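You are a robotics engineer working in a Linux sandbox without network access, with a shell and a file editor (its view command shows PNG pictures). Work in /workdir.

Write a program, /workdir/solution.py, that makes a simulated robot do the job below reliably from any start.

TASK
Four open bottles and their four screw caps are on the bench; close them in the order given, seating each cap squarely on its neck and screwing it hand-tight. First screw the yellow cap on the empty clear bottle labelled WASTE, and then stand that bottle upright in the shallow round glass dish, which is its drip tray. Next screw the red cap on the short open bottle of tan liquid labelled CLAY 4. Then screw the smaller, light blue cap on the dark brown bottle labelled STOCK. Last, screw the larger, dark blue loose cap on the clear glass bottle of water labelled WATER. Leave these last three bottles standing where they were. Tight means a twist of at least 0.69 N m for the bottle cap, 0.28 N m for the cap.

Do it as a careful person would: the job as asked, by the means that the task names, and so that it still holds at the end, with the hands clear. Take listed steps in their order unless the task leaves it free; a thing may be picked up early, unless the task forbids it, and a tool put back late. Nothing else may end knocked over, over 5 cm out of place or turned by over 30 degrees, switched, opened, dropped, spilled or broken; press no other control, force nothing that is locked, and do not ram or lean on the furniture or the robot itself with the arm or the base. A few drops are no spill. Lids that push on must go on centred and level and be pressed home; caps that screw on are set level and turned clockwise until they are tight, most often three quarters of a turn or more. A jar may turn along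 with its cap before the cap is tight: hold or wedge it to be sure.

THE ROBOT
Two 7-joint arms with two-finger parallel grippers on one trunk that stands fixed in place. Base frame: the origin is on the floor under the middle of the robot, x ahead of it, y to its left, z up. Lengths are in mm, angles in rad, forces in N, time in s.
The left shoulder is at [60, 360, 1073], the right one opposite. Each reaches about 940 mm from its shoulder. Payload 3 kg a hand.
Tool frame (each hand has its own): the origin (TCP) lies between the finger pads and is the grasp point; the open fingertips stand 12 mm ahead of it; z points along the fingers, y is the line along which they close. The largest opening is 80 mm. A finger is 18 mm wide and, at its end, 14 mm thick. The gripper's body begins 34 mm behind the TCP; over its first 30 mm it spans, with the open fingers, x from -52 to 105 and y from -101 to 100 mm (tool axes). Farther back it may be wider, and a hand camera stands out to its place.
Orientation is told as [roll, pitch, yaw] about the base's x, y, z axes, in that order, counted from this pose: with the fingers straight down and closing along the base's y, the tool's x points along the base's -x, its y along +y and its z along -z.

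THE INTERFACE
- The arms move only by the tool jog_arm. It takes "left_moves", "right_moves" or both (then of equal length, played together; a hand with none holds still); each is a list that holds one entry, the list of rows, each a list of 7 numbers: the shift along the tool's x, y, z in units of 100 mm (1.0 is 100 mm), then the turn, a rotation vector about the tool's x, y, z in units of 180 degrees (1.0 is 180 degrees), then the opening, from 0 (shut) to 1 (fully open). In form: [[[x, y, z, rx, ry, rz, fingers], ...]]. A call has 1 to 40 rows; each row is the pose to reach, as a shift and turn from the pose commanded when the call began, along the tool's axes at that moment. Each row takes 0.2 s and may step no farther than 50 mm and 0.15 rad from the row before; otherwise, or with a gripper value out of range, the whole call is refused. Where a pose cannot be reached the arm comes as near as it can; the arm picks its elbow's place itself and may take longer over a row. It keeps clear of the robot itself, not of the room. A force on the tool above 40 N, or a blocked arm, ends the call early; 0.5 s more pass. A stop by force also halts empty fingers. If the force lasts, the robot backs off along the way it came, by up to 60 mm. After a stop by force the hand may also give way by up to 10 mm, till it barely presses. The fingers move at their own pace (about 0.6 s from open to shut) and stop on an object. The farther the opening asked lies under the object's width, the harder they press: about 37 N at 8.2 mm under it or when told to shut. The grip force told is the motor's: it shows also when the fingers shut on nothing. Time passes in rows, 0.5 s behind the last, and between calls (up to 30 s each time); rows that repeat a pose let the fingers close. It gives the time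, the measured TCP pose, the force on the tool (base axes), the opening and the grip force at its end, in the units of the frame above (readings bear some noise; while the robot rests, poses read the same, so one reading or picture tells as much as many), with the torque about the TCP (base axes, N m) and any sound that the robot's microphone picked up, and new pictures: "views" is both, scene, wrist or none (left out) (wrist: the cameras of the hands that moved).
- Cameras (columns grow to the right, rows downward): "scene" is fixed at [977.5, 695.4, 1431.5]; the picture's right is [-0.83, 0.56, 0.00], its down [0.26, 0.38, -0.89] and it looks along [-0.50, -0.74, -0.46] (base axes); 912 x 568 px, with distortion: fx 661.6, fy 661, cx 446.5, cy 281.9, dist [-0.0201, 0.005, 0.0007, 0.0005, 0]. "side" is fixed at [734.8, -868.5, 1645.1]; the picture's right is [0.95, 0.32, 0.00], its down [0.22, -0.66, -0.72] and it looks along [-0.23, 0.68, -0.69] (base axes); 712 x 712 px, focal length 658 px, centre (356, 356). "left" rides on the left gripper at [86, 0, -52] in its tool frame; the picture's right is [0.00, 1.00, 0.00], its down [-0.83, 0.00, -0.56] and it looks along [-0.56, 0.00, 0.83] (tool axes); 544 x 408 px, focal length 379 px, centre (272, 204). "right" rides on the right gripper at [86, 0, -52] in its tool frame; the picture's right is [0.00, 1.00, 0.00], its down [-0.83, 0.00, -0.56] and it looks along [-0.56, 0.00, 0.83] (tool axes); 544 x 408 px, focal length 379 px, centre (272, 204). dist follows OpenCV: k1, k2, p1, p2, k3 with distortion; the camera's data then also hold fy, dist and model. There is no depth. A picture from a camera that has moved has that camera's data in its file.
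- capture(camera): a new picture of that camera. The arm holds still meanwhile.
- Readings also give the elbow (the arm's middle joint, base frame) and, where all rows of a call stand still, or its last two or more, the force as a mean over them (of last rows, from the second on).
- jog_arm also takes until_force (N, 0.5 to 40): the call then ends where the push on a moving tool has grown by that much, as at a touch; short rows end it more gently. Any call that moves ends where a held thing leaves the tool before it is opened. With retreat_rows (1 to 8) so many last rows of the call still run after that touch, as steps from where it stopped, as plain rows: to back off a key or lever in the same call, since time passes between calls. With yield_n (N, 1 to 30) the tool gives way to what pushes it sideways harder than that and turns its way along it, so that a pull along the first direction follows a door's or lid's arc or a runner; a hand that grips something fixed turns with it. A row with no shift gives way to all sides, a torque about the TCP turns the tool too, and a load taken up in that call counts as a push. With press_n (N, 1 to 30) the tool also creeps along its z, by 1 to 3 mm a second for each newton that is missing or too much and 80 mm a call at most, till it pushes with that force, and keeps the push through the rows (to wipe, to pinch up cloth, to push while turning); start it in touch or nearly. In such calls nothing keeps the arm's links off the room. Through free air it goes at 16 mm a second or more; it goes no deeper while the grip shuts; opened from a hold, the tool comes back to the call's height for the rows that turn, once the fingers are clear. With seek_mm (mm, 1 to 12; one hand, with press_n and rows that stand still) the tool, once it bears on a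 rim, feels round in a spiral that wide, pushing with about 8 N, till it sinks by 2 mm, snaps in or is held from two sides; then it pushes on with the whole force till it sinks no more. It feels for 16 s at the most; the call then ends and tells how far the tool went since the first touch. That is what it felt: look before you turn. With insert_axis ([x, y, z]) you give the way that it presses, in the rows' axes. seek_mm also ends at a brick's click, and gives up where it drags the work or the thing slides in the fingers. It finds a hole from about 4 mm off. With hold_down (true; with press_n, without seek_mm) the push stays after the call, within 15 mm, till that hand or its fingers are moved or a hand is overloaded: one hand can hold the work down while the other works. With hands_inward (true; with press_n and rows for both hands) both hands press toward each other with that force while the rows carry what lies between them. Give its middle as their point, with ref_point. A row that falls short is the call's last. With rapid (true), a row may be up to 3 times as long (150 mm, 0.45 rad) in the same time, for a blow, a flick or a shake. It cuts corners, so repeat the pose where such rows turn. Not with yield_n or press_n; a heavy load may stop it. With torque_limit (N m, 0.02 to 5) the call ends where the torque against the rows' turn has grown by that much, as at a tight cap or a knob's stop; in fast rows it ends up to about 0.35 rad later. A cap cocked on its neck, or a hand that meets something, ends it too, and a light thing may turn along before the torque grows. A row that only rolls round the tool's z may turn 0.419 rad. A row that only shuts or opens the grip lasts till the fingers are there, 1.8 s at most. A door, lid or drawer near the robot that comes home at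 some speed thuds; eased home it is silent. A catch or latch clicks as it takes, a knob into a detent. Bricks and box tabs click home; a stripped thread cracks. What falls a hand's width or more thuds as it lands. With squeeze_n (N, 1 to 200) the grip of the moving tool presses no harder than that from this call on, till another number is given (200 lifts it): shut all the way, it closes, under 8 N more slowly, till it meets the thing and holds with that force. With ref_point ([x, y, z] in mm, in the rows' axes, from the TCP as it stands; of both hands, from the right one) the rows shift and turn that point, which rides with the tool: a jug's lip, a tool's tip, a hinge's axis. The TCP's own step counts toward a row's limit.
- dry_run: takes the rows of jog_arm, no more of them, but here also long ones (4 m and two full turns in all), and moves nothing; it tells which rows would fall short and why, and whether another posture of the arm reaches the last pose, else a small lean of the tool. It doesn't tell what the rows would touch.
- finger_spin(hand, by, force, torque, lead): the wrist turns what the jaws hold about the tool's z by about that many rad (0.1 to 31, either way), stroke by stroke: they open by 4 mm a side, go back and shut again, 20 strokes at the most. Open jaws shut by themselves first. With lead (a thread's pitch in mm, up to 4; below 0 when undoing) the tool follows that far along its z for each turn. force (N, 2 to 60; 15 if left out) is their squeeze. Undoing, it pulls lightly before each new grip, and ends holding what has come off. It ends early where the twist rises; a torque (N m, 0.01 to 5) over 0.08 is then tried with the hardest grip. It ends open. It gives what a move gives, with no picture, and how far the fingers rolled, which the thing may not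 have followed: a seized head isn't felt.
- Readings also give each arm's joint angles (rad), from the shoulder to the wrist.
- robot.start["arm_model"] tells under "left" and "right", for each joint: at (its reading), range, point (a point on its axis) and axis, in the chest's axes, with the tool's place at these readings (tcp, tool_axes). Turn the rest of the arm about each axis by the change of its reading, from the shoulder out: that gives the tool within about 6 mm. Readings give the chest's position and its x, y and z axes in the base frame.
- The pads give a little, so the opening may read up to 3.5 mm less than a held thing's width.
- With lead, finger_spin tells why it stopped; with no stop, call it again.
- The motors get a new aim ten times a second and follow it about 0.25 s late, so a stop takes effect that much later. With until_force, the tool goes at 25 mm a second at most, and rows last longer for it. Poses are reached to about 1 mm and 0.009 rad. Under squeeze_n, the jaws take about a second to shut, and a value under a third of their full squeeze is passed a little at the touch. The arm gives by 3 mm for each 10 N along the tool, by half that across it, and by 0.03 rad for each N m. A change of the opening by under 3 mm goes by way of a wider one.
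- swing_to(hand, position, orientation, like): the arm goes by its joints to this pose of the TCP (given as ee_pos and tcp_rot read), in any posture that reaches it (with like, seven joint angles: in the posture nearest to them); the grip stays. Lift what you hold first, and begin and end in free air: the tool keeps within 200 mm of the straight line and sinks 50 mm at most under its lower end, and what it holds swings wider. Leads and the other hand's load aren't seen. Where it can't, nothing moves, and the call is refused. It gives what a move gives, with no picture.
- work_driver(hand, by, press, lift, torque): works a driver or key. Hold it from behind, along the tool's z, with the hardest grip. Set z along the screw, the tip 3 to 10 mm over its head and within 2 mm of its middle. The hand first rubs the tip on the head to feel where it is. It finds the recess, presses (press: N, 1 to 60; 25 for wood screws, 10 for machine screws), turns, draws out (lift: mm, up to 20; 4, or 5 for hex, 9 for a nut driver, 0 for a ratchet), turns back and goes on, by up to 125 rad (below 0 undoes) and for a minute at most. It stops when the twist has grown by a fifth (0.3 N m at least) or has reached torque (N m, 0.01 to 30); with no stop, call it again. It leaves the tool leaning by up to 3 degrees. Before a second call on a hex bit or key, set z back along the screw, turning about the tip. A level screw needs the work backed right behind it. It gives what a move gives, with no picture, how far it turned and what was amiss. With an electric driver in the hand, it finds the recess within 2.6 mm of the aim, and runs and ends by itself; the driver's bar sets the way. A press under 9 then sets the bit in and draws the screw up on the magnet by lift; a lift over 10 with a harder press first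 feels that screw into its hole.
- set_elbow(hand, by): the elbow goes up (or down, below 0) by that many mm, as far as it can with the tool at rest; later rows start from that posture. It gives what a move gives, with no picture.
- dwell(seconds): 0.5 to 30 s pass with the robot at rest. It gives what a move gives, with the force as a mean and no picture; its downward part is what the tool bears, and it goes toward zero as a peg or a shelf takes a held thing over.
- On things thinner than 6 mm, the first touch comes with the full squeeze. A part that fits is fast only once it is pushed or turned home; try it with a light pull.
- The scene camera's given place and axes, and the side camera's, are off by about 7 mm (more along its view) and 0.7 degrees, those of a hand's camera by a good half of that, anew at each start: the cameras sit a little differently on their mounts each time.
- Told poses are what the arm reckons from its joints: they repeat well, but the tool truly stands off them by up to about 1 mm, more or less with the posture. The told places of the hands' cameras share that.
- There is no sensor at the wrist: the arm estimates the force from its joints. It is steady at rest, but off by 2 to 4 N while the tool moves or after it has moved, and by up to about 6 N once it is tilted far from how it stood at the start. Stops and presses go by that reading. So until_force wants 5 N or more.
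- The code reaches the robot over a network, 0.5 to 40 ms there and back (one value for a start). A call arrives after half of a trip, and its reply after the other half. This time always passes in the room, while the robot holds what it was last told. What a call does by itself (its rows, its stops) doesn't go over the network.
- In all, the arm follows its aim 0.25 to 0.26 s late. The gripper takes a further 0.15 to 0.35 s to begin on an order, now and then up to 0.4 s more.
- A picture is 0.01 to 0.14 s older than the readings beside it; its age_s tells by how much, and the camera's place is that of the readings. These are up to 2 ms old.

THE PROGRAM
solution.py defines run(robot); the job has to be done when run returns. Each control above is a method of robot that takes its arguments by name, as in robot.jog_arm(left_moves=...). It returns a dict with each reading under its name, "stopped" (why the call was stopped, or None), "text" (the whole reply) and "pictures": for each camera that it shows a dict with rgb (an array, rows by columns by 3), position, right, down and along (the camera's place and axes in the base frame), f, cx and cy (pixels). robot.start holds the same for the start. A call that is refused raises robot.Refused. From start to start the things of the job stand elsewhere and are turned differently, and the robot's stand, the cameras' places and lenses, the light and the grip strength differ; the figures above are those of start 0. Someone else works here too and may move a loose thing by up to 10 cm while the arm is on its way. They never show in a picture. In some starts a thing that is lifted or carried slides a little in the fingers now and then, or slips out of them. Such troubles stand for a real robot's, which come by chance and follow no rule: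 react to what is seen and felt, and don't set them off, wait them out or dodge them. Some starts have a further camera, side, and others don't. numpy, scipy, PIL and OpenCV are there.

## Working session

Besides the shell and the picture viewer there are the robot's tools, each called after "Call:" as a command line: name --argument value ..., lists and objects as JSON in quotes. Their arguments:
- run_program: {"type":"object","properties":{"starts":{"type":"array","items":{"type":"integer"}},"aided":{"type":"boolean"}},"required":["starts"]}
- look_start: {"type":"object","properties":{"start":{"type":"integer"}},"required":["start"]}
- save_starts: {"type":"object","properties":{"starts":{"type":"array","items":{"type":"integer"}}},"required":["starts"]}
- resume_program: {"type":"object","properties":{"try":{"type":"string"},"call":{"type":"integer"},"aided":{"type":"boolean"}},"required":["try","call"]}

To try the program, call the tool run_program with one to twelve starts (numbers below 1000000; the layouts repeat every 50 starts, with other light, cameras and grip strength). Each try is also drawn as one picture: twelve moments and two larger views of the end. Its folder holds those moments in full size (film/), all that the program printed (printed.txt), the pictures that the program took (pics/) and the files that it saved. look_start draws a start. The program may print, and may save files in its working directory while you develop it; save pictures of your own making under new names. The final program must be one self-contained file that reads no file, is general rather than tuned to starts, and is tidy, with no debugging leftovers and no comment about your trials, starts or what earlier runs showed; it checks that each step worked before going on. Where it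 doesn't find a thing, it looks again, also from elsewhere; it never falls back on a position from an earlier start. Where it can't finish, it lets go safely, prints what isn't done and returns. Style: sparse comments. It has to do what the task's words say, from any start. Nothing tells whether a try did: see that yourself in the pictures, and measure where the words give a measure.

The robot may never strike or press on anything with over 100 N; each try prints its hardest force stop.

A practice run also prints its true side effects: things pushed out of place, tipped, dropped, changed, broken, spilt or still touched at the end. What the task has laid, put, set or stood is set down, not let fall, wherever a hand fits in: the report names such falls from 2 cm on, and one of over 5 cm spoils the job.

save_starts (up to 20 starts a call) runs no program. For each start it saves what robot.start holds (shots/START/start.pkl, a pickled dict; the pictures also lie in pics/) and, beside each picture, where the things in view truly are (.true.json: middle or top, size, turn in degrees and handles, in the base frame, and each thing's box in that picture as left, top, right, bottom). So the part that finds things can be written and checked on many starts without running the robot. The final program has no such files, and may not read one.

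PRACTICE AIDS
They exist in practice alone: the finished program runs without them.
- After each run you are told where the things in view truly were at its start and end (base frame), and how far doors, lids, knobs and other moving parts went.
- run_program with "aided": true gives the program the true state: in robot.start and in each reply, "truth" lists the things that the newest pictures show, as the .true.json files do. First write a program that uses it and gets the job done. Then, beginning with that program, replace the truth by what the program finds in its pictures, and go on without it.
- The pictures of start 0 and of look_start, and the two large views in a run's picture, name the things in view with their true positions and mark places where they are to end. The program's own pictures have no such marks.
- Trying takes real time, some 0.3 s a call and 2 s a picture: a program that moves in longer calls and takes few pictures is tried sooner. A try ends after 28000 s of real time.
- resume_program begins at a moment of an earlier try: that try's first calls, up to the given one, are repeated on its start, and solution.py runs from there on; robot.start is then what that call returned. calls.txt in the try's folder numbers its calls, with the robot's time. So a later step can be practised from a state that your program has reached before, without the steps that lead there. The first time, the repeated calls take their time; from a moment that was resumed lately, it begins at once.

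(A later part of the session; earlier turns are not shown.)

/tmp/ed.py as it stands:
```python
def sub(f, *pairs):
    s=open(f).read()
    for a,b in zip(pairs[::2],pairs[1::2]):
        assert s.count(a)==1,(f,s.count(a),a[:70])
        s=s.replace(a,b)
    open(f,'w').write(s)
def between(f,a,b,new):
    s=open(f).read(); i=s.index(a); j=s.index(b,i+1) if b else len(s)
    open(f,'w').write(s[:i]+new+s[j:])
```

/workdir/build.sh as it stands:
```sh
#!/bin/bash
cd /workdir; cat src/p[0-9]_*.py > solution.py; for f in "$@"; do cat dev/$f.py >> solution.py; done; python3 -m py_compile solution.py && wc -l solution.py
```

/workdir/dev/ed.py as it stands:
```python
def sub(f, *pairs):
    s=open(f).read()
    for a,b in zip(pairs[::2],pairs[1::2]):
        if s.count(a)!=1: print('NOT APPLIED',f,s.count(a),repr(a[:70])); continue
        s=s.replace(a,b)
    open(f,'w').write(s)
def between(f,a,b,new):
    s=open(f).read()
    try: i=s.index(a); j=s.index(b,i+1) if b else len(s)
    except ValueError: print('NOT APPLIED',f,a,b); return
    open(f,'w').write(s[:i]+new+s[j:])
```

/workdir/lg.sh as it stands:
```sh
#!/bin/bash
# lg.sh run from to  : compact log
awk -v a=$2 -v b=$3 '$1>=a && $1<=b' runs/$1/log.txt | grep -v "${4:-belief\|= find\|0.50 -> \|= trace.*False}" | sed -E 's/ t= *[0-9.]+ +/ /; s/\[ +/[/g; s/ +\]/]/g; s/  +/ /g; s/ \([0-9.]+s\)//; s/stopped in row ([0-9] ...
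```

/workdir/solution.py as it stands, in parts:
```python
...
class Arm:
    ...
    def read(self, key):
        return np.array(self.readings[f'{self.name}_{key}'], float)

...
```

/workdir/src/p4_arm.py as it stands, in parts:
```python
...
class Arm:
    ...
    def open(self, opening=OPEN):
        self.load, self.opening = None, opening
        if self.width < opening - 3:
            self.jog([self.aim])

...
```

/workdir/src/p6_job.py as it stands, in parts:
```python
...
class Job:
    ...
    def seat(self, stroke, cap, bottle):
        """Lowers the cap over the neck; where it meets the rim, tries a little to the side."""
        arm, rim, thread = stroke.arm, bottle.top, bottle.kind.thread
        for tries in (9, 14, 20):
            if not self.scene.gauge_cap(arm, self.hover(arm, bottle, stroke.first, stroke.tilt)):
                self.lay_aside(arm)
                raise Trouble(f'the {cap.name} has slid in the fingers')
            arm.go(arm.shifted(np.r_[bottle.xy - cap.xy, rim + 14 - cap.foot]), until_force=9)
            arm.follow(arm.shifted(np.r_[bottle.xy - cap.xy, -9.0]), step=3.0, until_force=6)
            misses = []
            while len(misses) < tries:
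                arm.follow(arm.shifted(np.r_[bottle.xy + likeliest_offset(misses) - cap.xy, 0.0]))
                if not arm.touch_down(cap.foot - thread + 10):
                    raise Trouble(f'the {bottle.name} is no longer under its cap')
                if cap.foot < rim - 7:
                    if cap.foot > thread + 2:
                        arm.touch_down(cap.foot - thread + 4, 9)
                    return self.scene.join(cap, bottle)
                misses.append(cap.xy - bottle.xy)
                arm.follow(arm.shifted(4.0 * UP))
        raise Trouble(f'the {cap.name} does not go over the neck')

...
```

Call:
run_program --starts '[3,12,19,28]' --aided true

```text
start 3: the program ran to its end; ended at 361 s after 148 calls; force stops 0; side effects: none; picture: runs/046_start3/film.png
truly, at the start (base frame, mm): waste bottle middle [656.0, 136.0, 970.0], turned -172.0 degrees; petri dish middle [613.0, -544.0, 907.0], turned 124.0 degrees; sample bottle middle [749.0, 102.0, 957.0], turned 3.0 degrees; lab bottle middle [707.0, -15.0, 968.0], turned -173.0 degrees; water bottle middle [727.0, -188.0, 970.0], turned 11.0 degrees; bottle cap middle [620.0, -230.0, 913.0], turned -90.0 degrees; bottle cap middle [630.0, 230.0, 915.0], turned -90.0 degrees; long capillary tube middle [873.0, -396.0, 1072.0]; bottle cap middle [700.0, 310.0, 913.0], turned -90.0 degrees; medium capillary tube middle [900.0, -280.0, 1072.0]; green capillary tube middle [884.0, -343.0, 1037.0]; cap middle [620.0, -110.0, 913.0], turned -90.0 degrees; gas manifold middle [871.0, -265.0, 994.0], turned -90.0 degrees; vial head middle [897.0, -357.0, 995.0], turned -90.0 degrees; vial head middle [886.0, -418.0, 995.0], turned -90.0 degrees; vial head middle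 [911.0, -297.0, 1000.0], turned -90.0 degrees
truly, at the end (base frame, mm): waste bottle middle [656.0, 136.0, 970.0], turned -172.0 degrees; petri dish middle [613.0, -544.0, 907.0], turned 124.0 degrees; sample bottle middle [749.0, 102.0, 957.0], turned 3.0 degrees; lab bottle middle [707.0, -15.0, 968.0], turned -173.0 degrees; water bottle middle [727.0, -188.0, 970.0], turned 11.0 degrees
truly, parts that move: centrifuge mains switch turns from -12 (shut) to 12 (open) degrees: -12 at the start, -12 to -12 on the way, -12 at the end; centrifuge stop button slides from 0 (shut) to 3 (open) mm: -0 at the start, -0 to -0 on the way, -0 at the end; centrifuge start button slides from 0 (shut) to 3 (open) mm: -0 at the start, -0 to -0 on the way, -0 at the end
red cap lies [667.1 230.5 927. ] [-0.33  0.95 -0.  ]
  slid True [720.3 209.1]
red cap lies [720.  209.2 927.1] [0.62 0.79 0.  ]
  slid True [666.6 241.4]
retrieve None [608.1 252.6]
Trying again: no steep grip.
real 376 s, cpu 41 s, calls 148, views 50

start 12: the program ran to its end; ended at 528 s after 211 calls; force stops 0; side effects: none; picture: runs/046_start12/film.png
truly, at the start (base frame, mm): waste bottle middle [662.0, -27.0, 970.0], turned 10.0 degrees; petri dish middle [640.0, -486.0, 907.0], turned 157.0 degrees; sample bottle middle [584.0, 157.0, 957.0], turned 107.0 degrees; lab bottle middle [726.0, 79.0, 968.0], turned 17.0 degrees; water bottle middle [699.0, -190.0, 970.0], turned -56.0 degrees; bottle cap middle [580.0, 280.0, 915.0], turned -90.0 degrees; bottle cap middle [650.0, 360.0, 913.0], turned -90.0 degrees; long capillary tube middle [823.0, -346.0, 1072.0]; tube cap middle [889.0, 320.0, 966.0], turned -90.0 degrees; bottle cap middle [570.0, -180.0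, 913.0], turned -90.0 degrees; tube cap middle [889.0, 360.0, 966.0], turned -90.0 degrees; medium capillary tube middle [850.0, -230.0, 1072.0]; green capillary tube middle [834.0, -293.0, 1037.0]; sample tube middle [889.0, 320.0, 936.0], turned -90.0 degrees; tube cap middle [889.0, 400.0, 966.0], turned -90.0 degrees; sample tube middle [889.0, 360.0, 936.0], turned -90.0 degrees
truly, at the end (base frame, mm): waste bottle middle [662.0, -27.0, 970.0], turned 10.0 degrees; petri dish middle [640.0, -486.0, 907.0], turned 157.0 degrees; sample bottle middle [584.0, 157.0, 957.0], turned 107.0 degrees; lab bottle middle [726.0, 79.0, 968.0], turned 17.0 degrees; water bottle middle [699.0, -190.0, 970.0], turned -56.0 degrees
truly, parts that move: centrifuge mains switch turns from -12 (shut) to 12 (open) degrees: -12 at the start, -12 to -12 on the way, -12 at the end; centrifuge stop button slides from 0 (shut) to 3 (open) mm: -0 at the start, -0 to -0 on the way, -0 at the end; centrifuge lid turns from 0 (shut) to 100 (open) degrees: -0 at the start, -0 to -0 on the way, -0 at the end; centrifuge start button slides from 0 (shut) to 3 (open) mm: -0 at the start, -0 to -0 on the way, -0 at the end
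red cap lies [607.6 267.5 926.9] [-0.2   0.98  0.  ]
  slid True [580.  250.1]
red cap lies [589.5 244.6 927. ] [-0.76  0.65 -0.  ]
  slid True [639.8 269.8]
retrieve None [619.6 270.4]
yellow cap lies [678.4 352.4 926.4] [-0.95 -0.31  0.  ]
  slid True [720.2 309.1]
yellow cap lies [719.8 308.6 926.3] [-0.95 -0.3   0.  ]
  slid True [681.  329.4]
retrieve None [700.1 351.8]
real 524 s, cpu 59 s, calls 211, views 68

start 19: the program ran to its end; ended at 518 s after 217 calls; force stops 0; side effects: none; picture: runs/046_start19/film.png
truly, at the start (base frame, mm): waste bottle middle [599.0, 77.0, 970.0], turned 30.0 degrees; petri dish middle [707.0, -427.0, 907.0], turned 74.0 degrees; sample bottle middle [736.0, 47.0, 957.0], turned -170.0 degrees; lab bottle middle [725.0, -84.0, 968.0], turned 113.0 degrees; water bottle middle [747.0, -294.0, 970.0], turned -23.0 degrees; cap middle [620.0, -160.0, 913.0], turned -90.0 degrees; bottle cap middle [620.0, -280.0, 913.0], turned -90.0 degrees; bottle cap middle [630.0, 180.0, 915.0], turned -90.0 degrees; bottle cap middle [700.0, 260.0, 913.0], turned -90.0 degrees; medium capillary tube middle [900.0, -330.0, 1072.0]
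truly, at the end (base frame, mm): waste bottle middle [599.0, 77.0, 970.0], turned 30.0 degrees; petri dish middle [707.0, -427.0, 907.0], turned 74.0 degrees; sample bottle middle [736.0, 47.0, 957.0], turned -170.0 degrees; lab bottle middle [725.0, -84.0, 968.0], turned 113.0 degrees; water bottle middle [747.0, -294.0, 970.0], turned -23.0 degrees
truly, parts that move: centrifuge mains switch turns from -12 (shut) to 12 (open) degrees: -12 at the start, -12 to -12 on the way, -12 at the end; centrifuge stop button slides from 0 (shut) to 3 (open) mm: -0 at the start, -0 to -0 on the way, -0 at the end; centrifuge lid turns from 0 (shut) to 100 (open) degrees: -0 at the start, -0 to -0 on the way, -0 at the end; centrifuge start button slides from 0 (shut) to 3 (open) mm: -0 at the start, -0 to -0 on the way, -0 at the end
red cap lies [667.5 166.8 927. ] [-0.39  0.92 -0.  ]
  slid True [690.3 141. ]
red cap lies [684.7 133.7 927.3] [ 0.35  0.94 -0.  ]
  slid True [679.2 149.4]
retrieve None [680.7 134.2]
yellow cap lies [742.1 274.3 927.3] [-0.98 -0.2  -0.  ]
  slid True [700.5 231.1]
yellow cap lies [700.9 229.8 927.4] [-0.98 -0.2  -0.  ]
  slid True [700.2 290.7]
retrieve None [700. 285.]
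real 501 s, cpu 44 s, calls 217, views 68

start 28: the program ran to its end; ended at 525 s after 220 calls; force stops 0; side effects: none; picture: runs/046_start28/film.png
truly, at the start (base frame, mm): waste bottle middle [717.0, -26.0, 970.0], turned -84.0 degrees; petri dish middle [687.0, -357.0, 907.0], turned 79.0 degrees; sample bottle middle [741.0, 132.0, 957.0], turned 145.0 degrees; lab bottle middle [841.0, 17.0, 968.0], turned 63.0 degrees; water bottle middle [803.0, -199.0, 970.0], turned -68.0 degrees; bottle cap middle [680.0, 230.0, 915.0], turned -90.0 degrees; bottle cap middle [750.0, 310.0, 913.0], turned -90.0 degrees; bottle cap middle [670.0, -230.0, 913.0], turned -90.0 degrees; cap middle [670.0, -110.0, 913.0], turned -90.0 degrees
truly, at the end (base frame, mm): waste bottle middle [717.0, -26.0, 970.0], turned -84.0 degrees; petri dish middle [687.0, -357.0, 907.0], turned 79.0 degrees; sample bottle middle [741.0, 132.0, 957.0], turned 145.0 degrees; lab bottle middle [841.0, 17.0, 968.0], turned 63.0 degrees; water bottle middle [803.0, -199.0, 970.0], turned -68.0 degrees
truly, parts that move: centrifuge mains switch turns from -12 (shut) to 12 (open) degrees: -12 at the start, -12 to -12 on the way, -12 at the end; centrifuge lid turns from 0 (shut) to 100 (open) degrees: -0 at the start, -0 to -0 on the way, -0 at the end; centrifuge stop button slides from 0 (shut) to 3 (open) mm: -0 at the start, -0 to -0 on the way, -0 at the end; centrifuge start button slides from 0 (shut) to 3 (open) mm: -0 at the start, -0 to -0 on the way, -0 at the end
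red cap lies [708.4 228.4 926.5] [-0.19  0.98  0.  ]
  slid True [700.1 229.7]
red cap lies [693.1 217.3 926.2] [ 0.37  0.93 -0.  ]
  slid True [660.3 269.7]
retrieve None [660.9 249.5]
yellow cap lies [780.5 306.4 926. ] [-1.    0.06 -0.  ]
  slid True [799.1 350.4]
yellow cap lies [799.6 350.1 926.3] [-1.    0.05 -0.  ]
  slid True [818.6 330. ]
retrieve None [819.5 330.3]
real 524 s, cpu 49 s, calls 220, views 68
```

```bash
cd /workdir; ./build.sh; ./lg.sh 043_start4135 263 392 | grep -v " r 1 p=" | cut -c1-110 | head -75
```

```text
1954 solution.py
263 >> seat Stroke(right tilt -28 52..-78) light blue cap@[704.87 -26.24]^0.0 STOCK bottle@[716.94 -91.11]^0.0
263 >> hover right STOCK bottle@[716.94 -91.11]^0.0 0.91 -0.49
264 r 21 p=[716.4 -91.4 1091.4] r=[0.2 -28.3 52.4] F=[-0.1 0. -0.8] M=[0.19 -0.25 -0.27] w=46.1 g=34.0 q3=0.7
265 r 2 view p=[716.3 -91.1 1091.9] r=[-0.2 -28.4 52.6] F=[-0.3 -0.4 0.] M=[0.22 -0.23 -0.17] w=46.1 g=34.2 q3
265 = confirm STOCK bottle@[716.94 -91.11]^0.0 view265 -> True STOCK bottle@[717.66 -90.75]^0.0
265 = gauge_cap right view265 -> True 
266 r 1 uf9 p=[719.4 -89. 1068.1] r=[-0.1 -28.3 52.5] F=[-0.6 0.2 0.] M=[0. -0.34 0.1] w=46.1 g=33.9 q3=0.7
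267 r 3 uf6 p=[719.2 -89.7 1058.7] r=[-0.2 -28.4 52.6] F=[0.1 -0.7 -0.4] M=[0.27 -0.14 -0.04] w=46.1 g=33.8 q3
269 r 16 uf6.0 p=[719. -90. 1055.8] r=[-0.2 -28.3 52.6] F=[-0.9 0.2 1.] M=[0.27 -0.31 -0.03] w=46.1 g=34.0 q3=
272 r 16 uf6.0 p=[720.1 -89.4 1055.7] r=[-0.1 -28.3 52.6] F=[-0.4 0.4 0.9] M=[0.14 -0.09 -0.02] w=46.1 g=34.5 
275 r 16 uf6.0 p=[718.9 -88.8 1055.6] r=[-0.2 -28.3 52.6] F=[-0.7 0.1 0.5] M=[0.2 -0.23 -0.15] w=46.1 g=34.2 q
278 r 16 uf6.0 p=[717.9 -90.1 1055.5] r=[-0.2 -28.3 52.6] F=[-0.7 1.1 0.6] M=[0.02 -0.05 -0.08] w=46.1 g=34.4 
281 r 16 uf6.0 p=[719.6 -90.3 1055.6] r=[-0.2 -28.3 52.6] F=[-0.3 0.3 -0.1] M=[0.41 -0.18 0.09] w=46.1 g=34.2 
284 r 16 uf6.0 p=[719. -91.2 1055.5] r=[-0.2 -28.3 52.6] F=[-0.9 0.7 0.1] M=[-0.05 0.02 -0.2] w=46.1 g=33.9 q3
287 r 16 uf6.0 p=[718.3 -89. 1055.7] r=[-0.2 -28.3 52.6] F=[-0.8 0.6 0.] M=[0.26 -0.19 -0.1] w=46.1 g=33.7 q3=
290 r 16 uf6.0 p=[720.4 -91.3 1055.7] r=[-0.1 -28.3 52.6] F=[-1.2 -1.1 0.2] M=[0.17 -0.32 -0.02] w=46.1 g=34.1
293 r 16 uf6.0 p=[719.9 -88. 1055.6] r=[-0.1 -28.3 52.6] F=[-0.7 -0.1 -0.1] M=[0.27 -0.1 0.01] w=46.1 g=34.2 q
294 >> hover right STOCK bottle@[717.66 -90.75]^0.0 0.91 -0.49
295 r 2 p=[717. -91.2 1091.] r=[0.2 -27.8 52.4] F=[0.2 -1. 0.] M=[0.49 -0.08 -0.12] w=46.1 g=34.5 q3=0.7
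296 r 2 view p=[717.2 -91.1 1090.6] r=[0.2 -27.9 52.4] F=[-0.3 -0.9 -0.4] M=[0.44 -0.17 -0.05] w=46.1 g=33.9 q
296 = confirm STOCK bottle@[717.66 -90.75]^0.0 view296 -> True STOCK bottle@[717.61 -90.81]^0.0
296 = gauge_cap right view296 -> True 
297 r 1 uf9 p=[720.1 -88.8 1068.6] r=[0.2 -27.9 52.4] F=[-0.5 0.8 1.7] M=[0.01 -0.06 0.03] w=46.1 g=33.9 q3=0.
298 r 4 uf6 p=[718.9 -90.8 1059.5] r=[0.2 -27.9 52.4] F=[-0.6 0.9 0.6] M=[-0.08 0.08 -0.11] w=46.1 g=34.0 q3=0
300 r 16 uf6.0 p=[719.8 -89.3 1055.4] r=[0.2 -27.8 52.4] F=[-0.9 -0.5 0.7] M=[0.2 -0.14 0.03] w=46.1 g=34.1 q3
303 r 16 uf6.0 p=[718.3 -90. 1055.2] r=[0.2 -27.8 52.4] F=[-0.8 -0.6 0.] M=[0.24 -0.03 0.01] w=46.1 g=34.2 q3=
306 r 16 uf6.0 p=[719.9 -89.7 1055.3] r=[0.2 -27.9 52.4] F=[-1.4 0.5 1.2] M=[0.15 -0.27 -0.04] w=46.1 g=33.9 q
309 r 15 uf6.0 p=[718.8 -89.3 1055.3] r=[0.2 -27.8 52.4] F=[-0.8 0.7 0.5] M=[0.26 -0.22 0.07] w=46.1 g=33.9 q3
312 r 16 uf6.0 p=[719.7 -90.3 1055.4] r=[0.2 -27.8 52.4] F=[-0.3 -0.8 0.1] M=[0.23 -0.22 0.02] w=46.1 g=34.3 q
315 r 16 uf6.0 p=[719.9 -88.1 1055.4] r=[0.2 -27.8 52.4] F=[0.4 -0.1 0.1] M=[0.25 -0.06 -0.09] w=46.1 g=34.0 q
318 r 16 uf6.0 p=[719.3 -91. 1055.4] r=[0.2 -27.8 52.4] F=[-0.9 -0.9 0.9] M=[0.38 -0.32 0.01] w=46.1 g=33.6 q3
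321 r 16 uf6.0 p=[718.5 -88.3 1055.4] r=[0. -27.9 52.5] F=[-0.3 -0.1 1.1] M=[0.28 -0.1 0.08] w=46.1 g=33.9 q3=
324 r 16 uf6.0 p=[721.1 -89.5 1055.3] r=[0. -27.9 52.5] F=[-0.7 0.5 0.9] M=[0.28 -0.29 -0.04] w=46.1 g=34.2 q3
327 r 16 uf6.0 p=[720.4 -90.5 1055.7] r=[0. -27.9 52.5] F=[-0.7 -0.2 1.9] M=[0.11 -0.16 -0.03] w=46.1 g=33.9 q
330 r 16 uf6.0 p=[718.2 -89.2 1055.4] r=[0. -27.9 52.5] F=[-1. 0.9 0.8] M=[0.12 -0.16 -0.16] w=46.1 g=33.7 q3=
333 r 16 uf6.0 p=[718.4 -91.2 1055.6] r=[0. -27.9 52.5] F=[-0.1 0.5 1.] M=[0.15 0.01 0.] w=46.1 g=33.9 q3=0.7 
336 r 16 uf6.0 p=[720.8 -87.8 1055.5] r=[0. -27.9 52.5] F=[-0.8 0. 0.7] M=[0.23 -0.22 0.08] w=46.1 g=34.1 q3=0
339 r 16 uf6.0 p=[716.9 -90. 1055.5] r=[-0.1 -27.9 52.5] F=[-0.7 1.2 1.] M=[0.14 -0.16 -0.01] w=46.1 g=34.2 q3
340 >> hover right STOCK bottle@[717.61 -90.81]^0.0 0.91 -0.49
341 r 2 p=[717.2 -91.3 1091.] r=[-0.1 -27.9 52.5] F=[-0.6 0.6 -0.3] M=[0.1 -0.32 -0.06] w=46.1 g=34.4 q3=0.7
342 r 2 view p=[717.1 -91.2 1090.7] r=[0. -27.9 52.] F=[-0.1 0.4 -0.8] M=[0.09 -0.28 -0.05] w=46.1 g=34.3 q3=0
342 = confirm STOCK bottle@[717.61 -90.81]^0.0 view342 -> True STOCK bottle@[717.22 -90.97]^0.0
342 = gauge_cap right view342 -> True 
343 r 1 uf9 p=[719.2 -89.5 1068.] r=[0. -27.9 52.] F=[0.1 -0.2 0.3] M=[0.34 -0.06 0.13] w=46.1 g=34.2 q3=0.7
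344 r 3 uf6 p=[719.6 -89.3 1059.] r=[0. -27.9 52.] F=[-0.7 0.1 -0.5] M=[0.25 -0.26 0.04] w=46.1 g=34.1 q3=0.7
346 r 16 uf6.0 p=[719. -90.6 1055.6] r=[0. -27.9 52.] F=[0.8 0.6 1.3] M=[0.11 -0.1 -0.04] w=46.1 g=33.7 q3=0.7
349 r 16 uf6.0 p=[719. -89.7 1055.3] r=[0. -27.9 52.] F=[-0.9 0.1 0.8] M=[0.18 -0.08 -0.08] w=46.1 g=33.2 q3=0
352 r 16 uf6.0 p=[719.8 -89.9 1055.5] r=[0. -27.9 52.] F=[-0.8 -0.1 1.2] M=[0.08 -0.18 0.06] w=46.1 g=33.9 q3=
355 r 16 uf6.0 p=[717.8 -90.2 1055.5] r=[-0.1 -27.9 52.] F=[-1.6 0.2 -0.1] M=[-0.02 -0.25 0.01] w=46.1 g=33.9 
358 r 16 uf6.0 p=[719.4 -88.8 1055.4] r=[0. -27.9 52.] F=[-0.6 0.1 0.7] M=[-0.08 -0.1 0.06] w=46.1 g=33.7 q3=0
361 r 16 uf6.0 p=[718.1 -89.2 1055.2] r=[-0.1 -27.9 52.] F=[-0.9 0.2 1.3] M=[0.27 -0.1 -0.07] w=46.1 g=34.1 q3
364 r 16 uf6.0 p=[720.2 -90.7 1055.3] r=[0. -27.9 52.] F=[0.1 0.4 1.4] M=[0.04 -0.21 0.02] w=46.1 g=34.1 q3=0.
367 r 16 uf6.0 p=[720.5 -89.4 1055.5] r=[0. -27.9 52.] F=[-1.1 0.6 1.4] M=[-0.01 -0.06 -0.15] w=46.1 g=34.4 q3
370 r 16 uf6.0 p=[718.3 -91.4 1055.5] r=[0.1 -28.1 51.9] F=[-1.3 0.4 0.1] M=[0.13 -0.27 0.] w=46.1 g=33.9 q3=0
373 r 16 uf6.0 p=[720. -91.8 1055.5] r=[0.1 -28.1 52.] F=[-0.8 0.8 0.5] M=[0.1 -0.19 0.01] w=46.1 g=34.2 q3=0.
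376 r 16 uf6.0 p=[718.4 -88.8 1055.1] r=[0. -28.1 52.] F=[0. 0.1 0.4] M=[0.4 -0.24 0.06] w=46.1 g=34.0 q3=0.6 
379 r 16 uf6.0 p=[719.8 -88. 1055.4] r=[0.1 -28.1 52.] F=[-1.3 0.5 -0.3] M=[0.05 -0.26 0.04] w=46.1 g=33.8 q3=
382 r 16 uf6.0 p=[717.2 -89.3 1055.4] r=[0. -28.1 52.] F=[-0.3 0.7 1.3] M=[0.01 -0.13 -0.1] w=46.1 g=33.4 q3=0
385 r 16 uf6.0 p=[721.6 -90.2 1055.4] r=[0.1 -28.1 52.] F=[-0.7 0.2 0.6] M=[0.22 -0.35 -0.06] w=46.1 g=34.0 q3
388 r 16 uf6.0 p=[718.2 -88.3 1055.3] r=[0. -28.1 52.] F=[-0.7 0.5 0.8] M=[0.07 -0.22 0.] w=46.1 g=34.1 q3=0.6
391 r 16 uf6.0 p=[716.8 -91.2 1039.9] r=[0. -28.2 52.] F=[-1. -0.8 0.6] M=[0.09 -0.27 0.02] w=46.1 g=33.9 q3=0
391 >> start_thread Stroke(right tilt -28 52..-78) STOCK bottle@[715.01 -92.21]^0.0
```

```bash
cd /workdir; cat > dev/seat.py <<'E'
import re,glob,numpy as np,math,collections
np.set_printoptions(precision=1,suppress=True)
v=lambda s:np.array([float(x) for x in s.split()])
R=[]
for f in sorted(glob.glob('runs/02[3-9]*/log.txt')+glob.glob('runs/0[34]*/log.txt')):
    st=None
    for l in open(f):
        m=re.search(r'>> seat Stroke\((\w+) tilt (\S+) .*?\) (.*? cap)@.* (\S+( 4)? bottle)@\[(.*?)\]',l)
        if m: st=dict(arm=m[1],tilt=int(m[2]),cap=m[3],b=v(m[6]),n=0); continue
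        if not st: continue
        if 'TROUBLE' in l: st=None; continue
        m=re.search(r'= confirm .* -> True .*@\[(.*?)\]',l)
        if m: st['b']=v(m[1])
        m=re.search(r"'until_force': 6.0\} p=\[(.*?)\] r=\[(.*?)\]",l)
        if m: st['n']+=1; st['p']=v(m[1]); st['yaw']=math.radians(v(m[2])[2])
        m=re.search(r'>> start_thread .*@\[(.*?)\]',l)
        if m:
            c=v(m[1]); y=st['yaw']; M=np.array([[math.cos(y),math.sin(y)],[-math.sin(y),math.cos(y)]])
            R.append((f.split('/')[1],st['cap'],st['tilt'],st['n'],M@(c-st['b']),M@(c-st['p'][:2]))); st=None
for c in sorted({r[1] for r in R}):
    r=[x for x in R if x[1]==c]; print(c,len(r),sorted(collections.Counter(x[3] for x in r).items()))
for x in R:
    if x[3]>3 or (abs(x[2])>15 and 'light' in x[1]): print(x)
E
python3 dev/seat.py
```

```text
Traceback (most recent call last):
  File "/workdir/dev/seat.py", line 18, in <module>
    c=v(m[1]); y=st['yaw']; M=np.array([[math.cos(y),math.sin(y)],[-math.sin(y),math.cos(y)]])
                 ~~^^^^^^^
KeyError: 'yaw'
```

```bash
cd /workdir; sed -i "s/        if m:$/        if m and 'yaw' in st:/" dev/seat.py; python3 dev/seat.py
```

```text
dark blue cap 81 [(1, 66), (2, 7), (3, 3), (4, 3), (6, 1), (7, 1)]
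light blue cap 80 [(1, 60), (2, 7), (3, 5), (4, 4), (10, 1), (15, 1), (32, 1), (39, 1)]
red cap 84 [(1, 64), (2, 15), (3, 1), (4, 3), (5, 1)]
yellow cap 84 [(1, 61), (2, 9), (3, 4), (4, 3), (5, 3), (6, 2), (10, 1), (12, 1)]
('023_start202', 'yellow cap', 0, 6, array([0.9, 0.3]), array([ 0.4, -0. ]))
('023_start213', 'light blue cap', -20, 1, array([-1.2,  0.3]), array([-1.6,  0.2]))
('023_start217', 'light blue cap', -10, 4, array([-0.9,  0.8]), array([-1.5,  0.4]))
('025_start200', 'red cap', 0, 4, array([0.2, 1.2]), array([-0.2, -0.5]))
('025_start224', 'yellow cap', 0, 12, array([1.5, 0.1]), array([ 0.7, -0.9]))
('025_start224', 'red cap', 0, 4, array([1.3, 0.4]), array([-0.4, -0.9]))
('025_start225', 'yellow cap', 0, 4, array([-0.3, -0.6]), array([0.9, 0.1]))
('025_start225', 'red cap', 0, 5, array([0.7, 0.1]), array([-0. ,  0.5]))
('025_start225', 'light blue cap', 0, 10, array([-0.1,  0.9]), array([-0.3, -0.3]))
('025_start228', 'light blue cap', -28, 1, array([-0.4, -0.7]), array([-1.7, -0.3]))
('026_start275', 'light blue cap', -28, 1, array([ 0. , -0.1]), array([-0.4, -0.1]))
('026_start277', 'light blue cap', -20, 4, array([-0.6,  0.5]), array([0.6, 0.5]))
('026_start278', 'light blue cap', -28, 2, array([-0.4, -0.2]), array([-1.9, -1.1]))
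('027_start309', 'dark blue cap', 0, 6, array([1.2, 0.2]), array([0.1, 1.1]))
('027_start314', 'yellow cap', -10, 6, array([-0.7, -1.4]), array([1. , 0.3]))
('027_start316', 'light blue cap', -20, 1, array([-0.3,  0.4]), array([-2.4,  0.9]))
('027_start316', 'dark blue cap', 0, 4, array([1.5, 0.3]), array([ 0.9, -0.4]))
('027_start328', 'light blue cap', -28, 15, array([-1.8, -0.9]), array([-2.5, -0. ]))
('028_start350', 'yellow cap', 0, 10, array([ 0.5, -0.1]), array([-0.3,  0.3]))
('028_start352', 'yellow cap', 0, 5, array([0.7, 0.8]), array([ 0.5, -0.3]))
('028_start370', 'light blue cap', -10, 4, array([-0.5, -1.1]), array([-1.3, -0.6]))
('028_start410', 'yellow cap', 0, 5, array([-0.2,  1.5]), array([ 0., -0.]))
('030_start418', 'light blue cap', -20, 4, array([-0.8,  0.6]), array([-0.9, -0.3]))
('030_start419', 'dark blue cap', -10, 4, array([-1.8, -0.3]), array([-0.3,  0.7]))
('030_start420', 'yellow cap', -10, 5, array([-0.8,  0.6]), array([-0.7, -0.3]))
('031_start459', 'yellow cap', 0, 4, array([-0.4, -0.4]), array([0.6, 0. ]))
('032_start501', 'dark blue cap', 0, 7, array([-1.5,  0.4]), array([-1.6,  0.2]))
('032_start515', 'yellow cap', 0, 4, array([0.7, 0.6]), array([-0.4, -0.4]))
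('032_start515', 'dark blue cap', 0, 4, array([ 0.6, -0.4]), array([0.4, 0.3]))
('032_start528', 'red cap', 0, 4, array([0.8, 1.3]), array([-0.8, -0.2]))
('032_start528', 'light blue cap', -28, 1, array([-0. ,  0.3]), array([ 0.5, -0.7]))
('038_start43', 'light blue cap', -28, 32, array([-3.1, -0.6]), array([-1.7,  1.2]))
('043_start4135', 'light blue cap', -28, 39, array([-2.3,  1. ]), array([-1.9,  0.8]))
```

```bash
cd /workdir; python3 - <<'E'
exec(open('dev/ed.py').read())
sub('src/p6_job.py',"for tries in (9, 14, 20):","for tries in (9, 20, 32):")
E
./build.sh; python3 dev/lint.py; awk 'length>120' solution.py; cp solution.py dev/final_candidate_4.py; diff solution.py dev/final_candidate_3.py | grep -c '^[<>]'
```

```text
1954 solution.py
unused local refine mount
unused local refine mount
unused attrs set()
41
```

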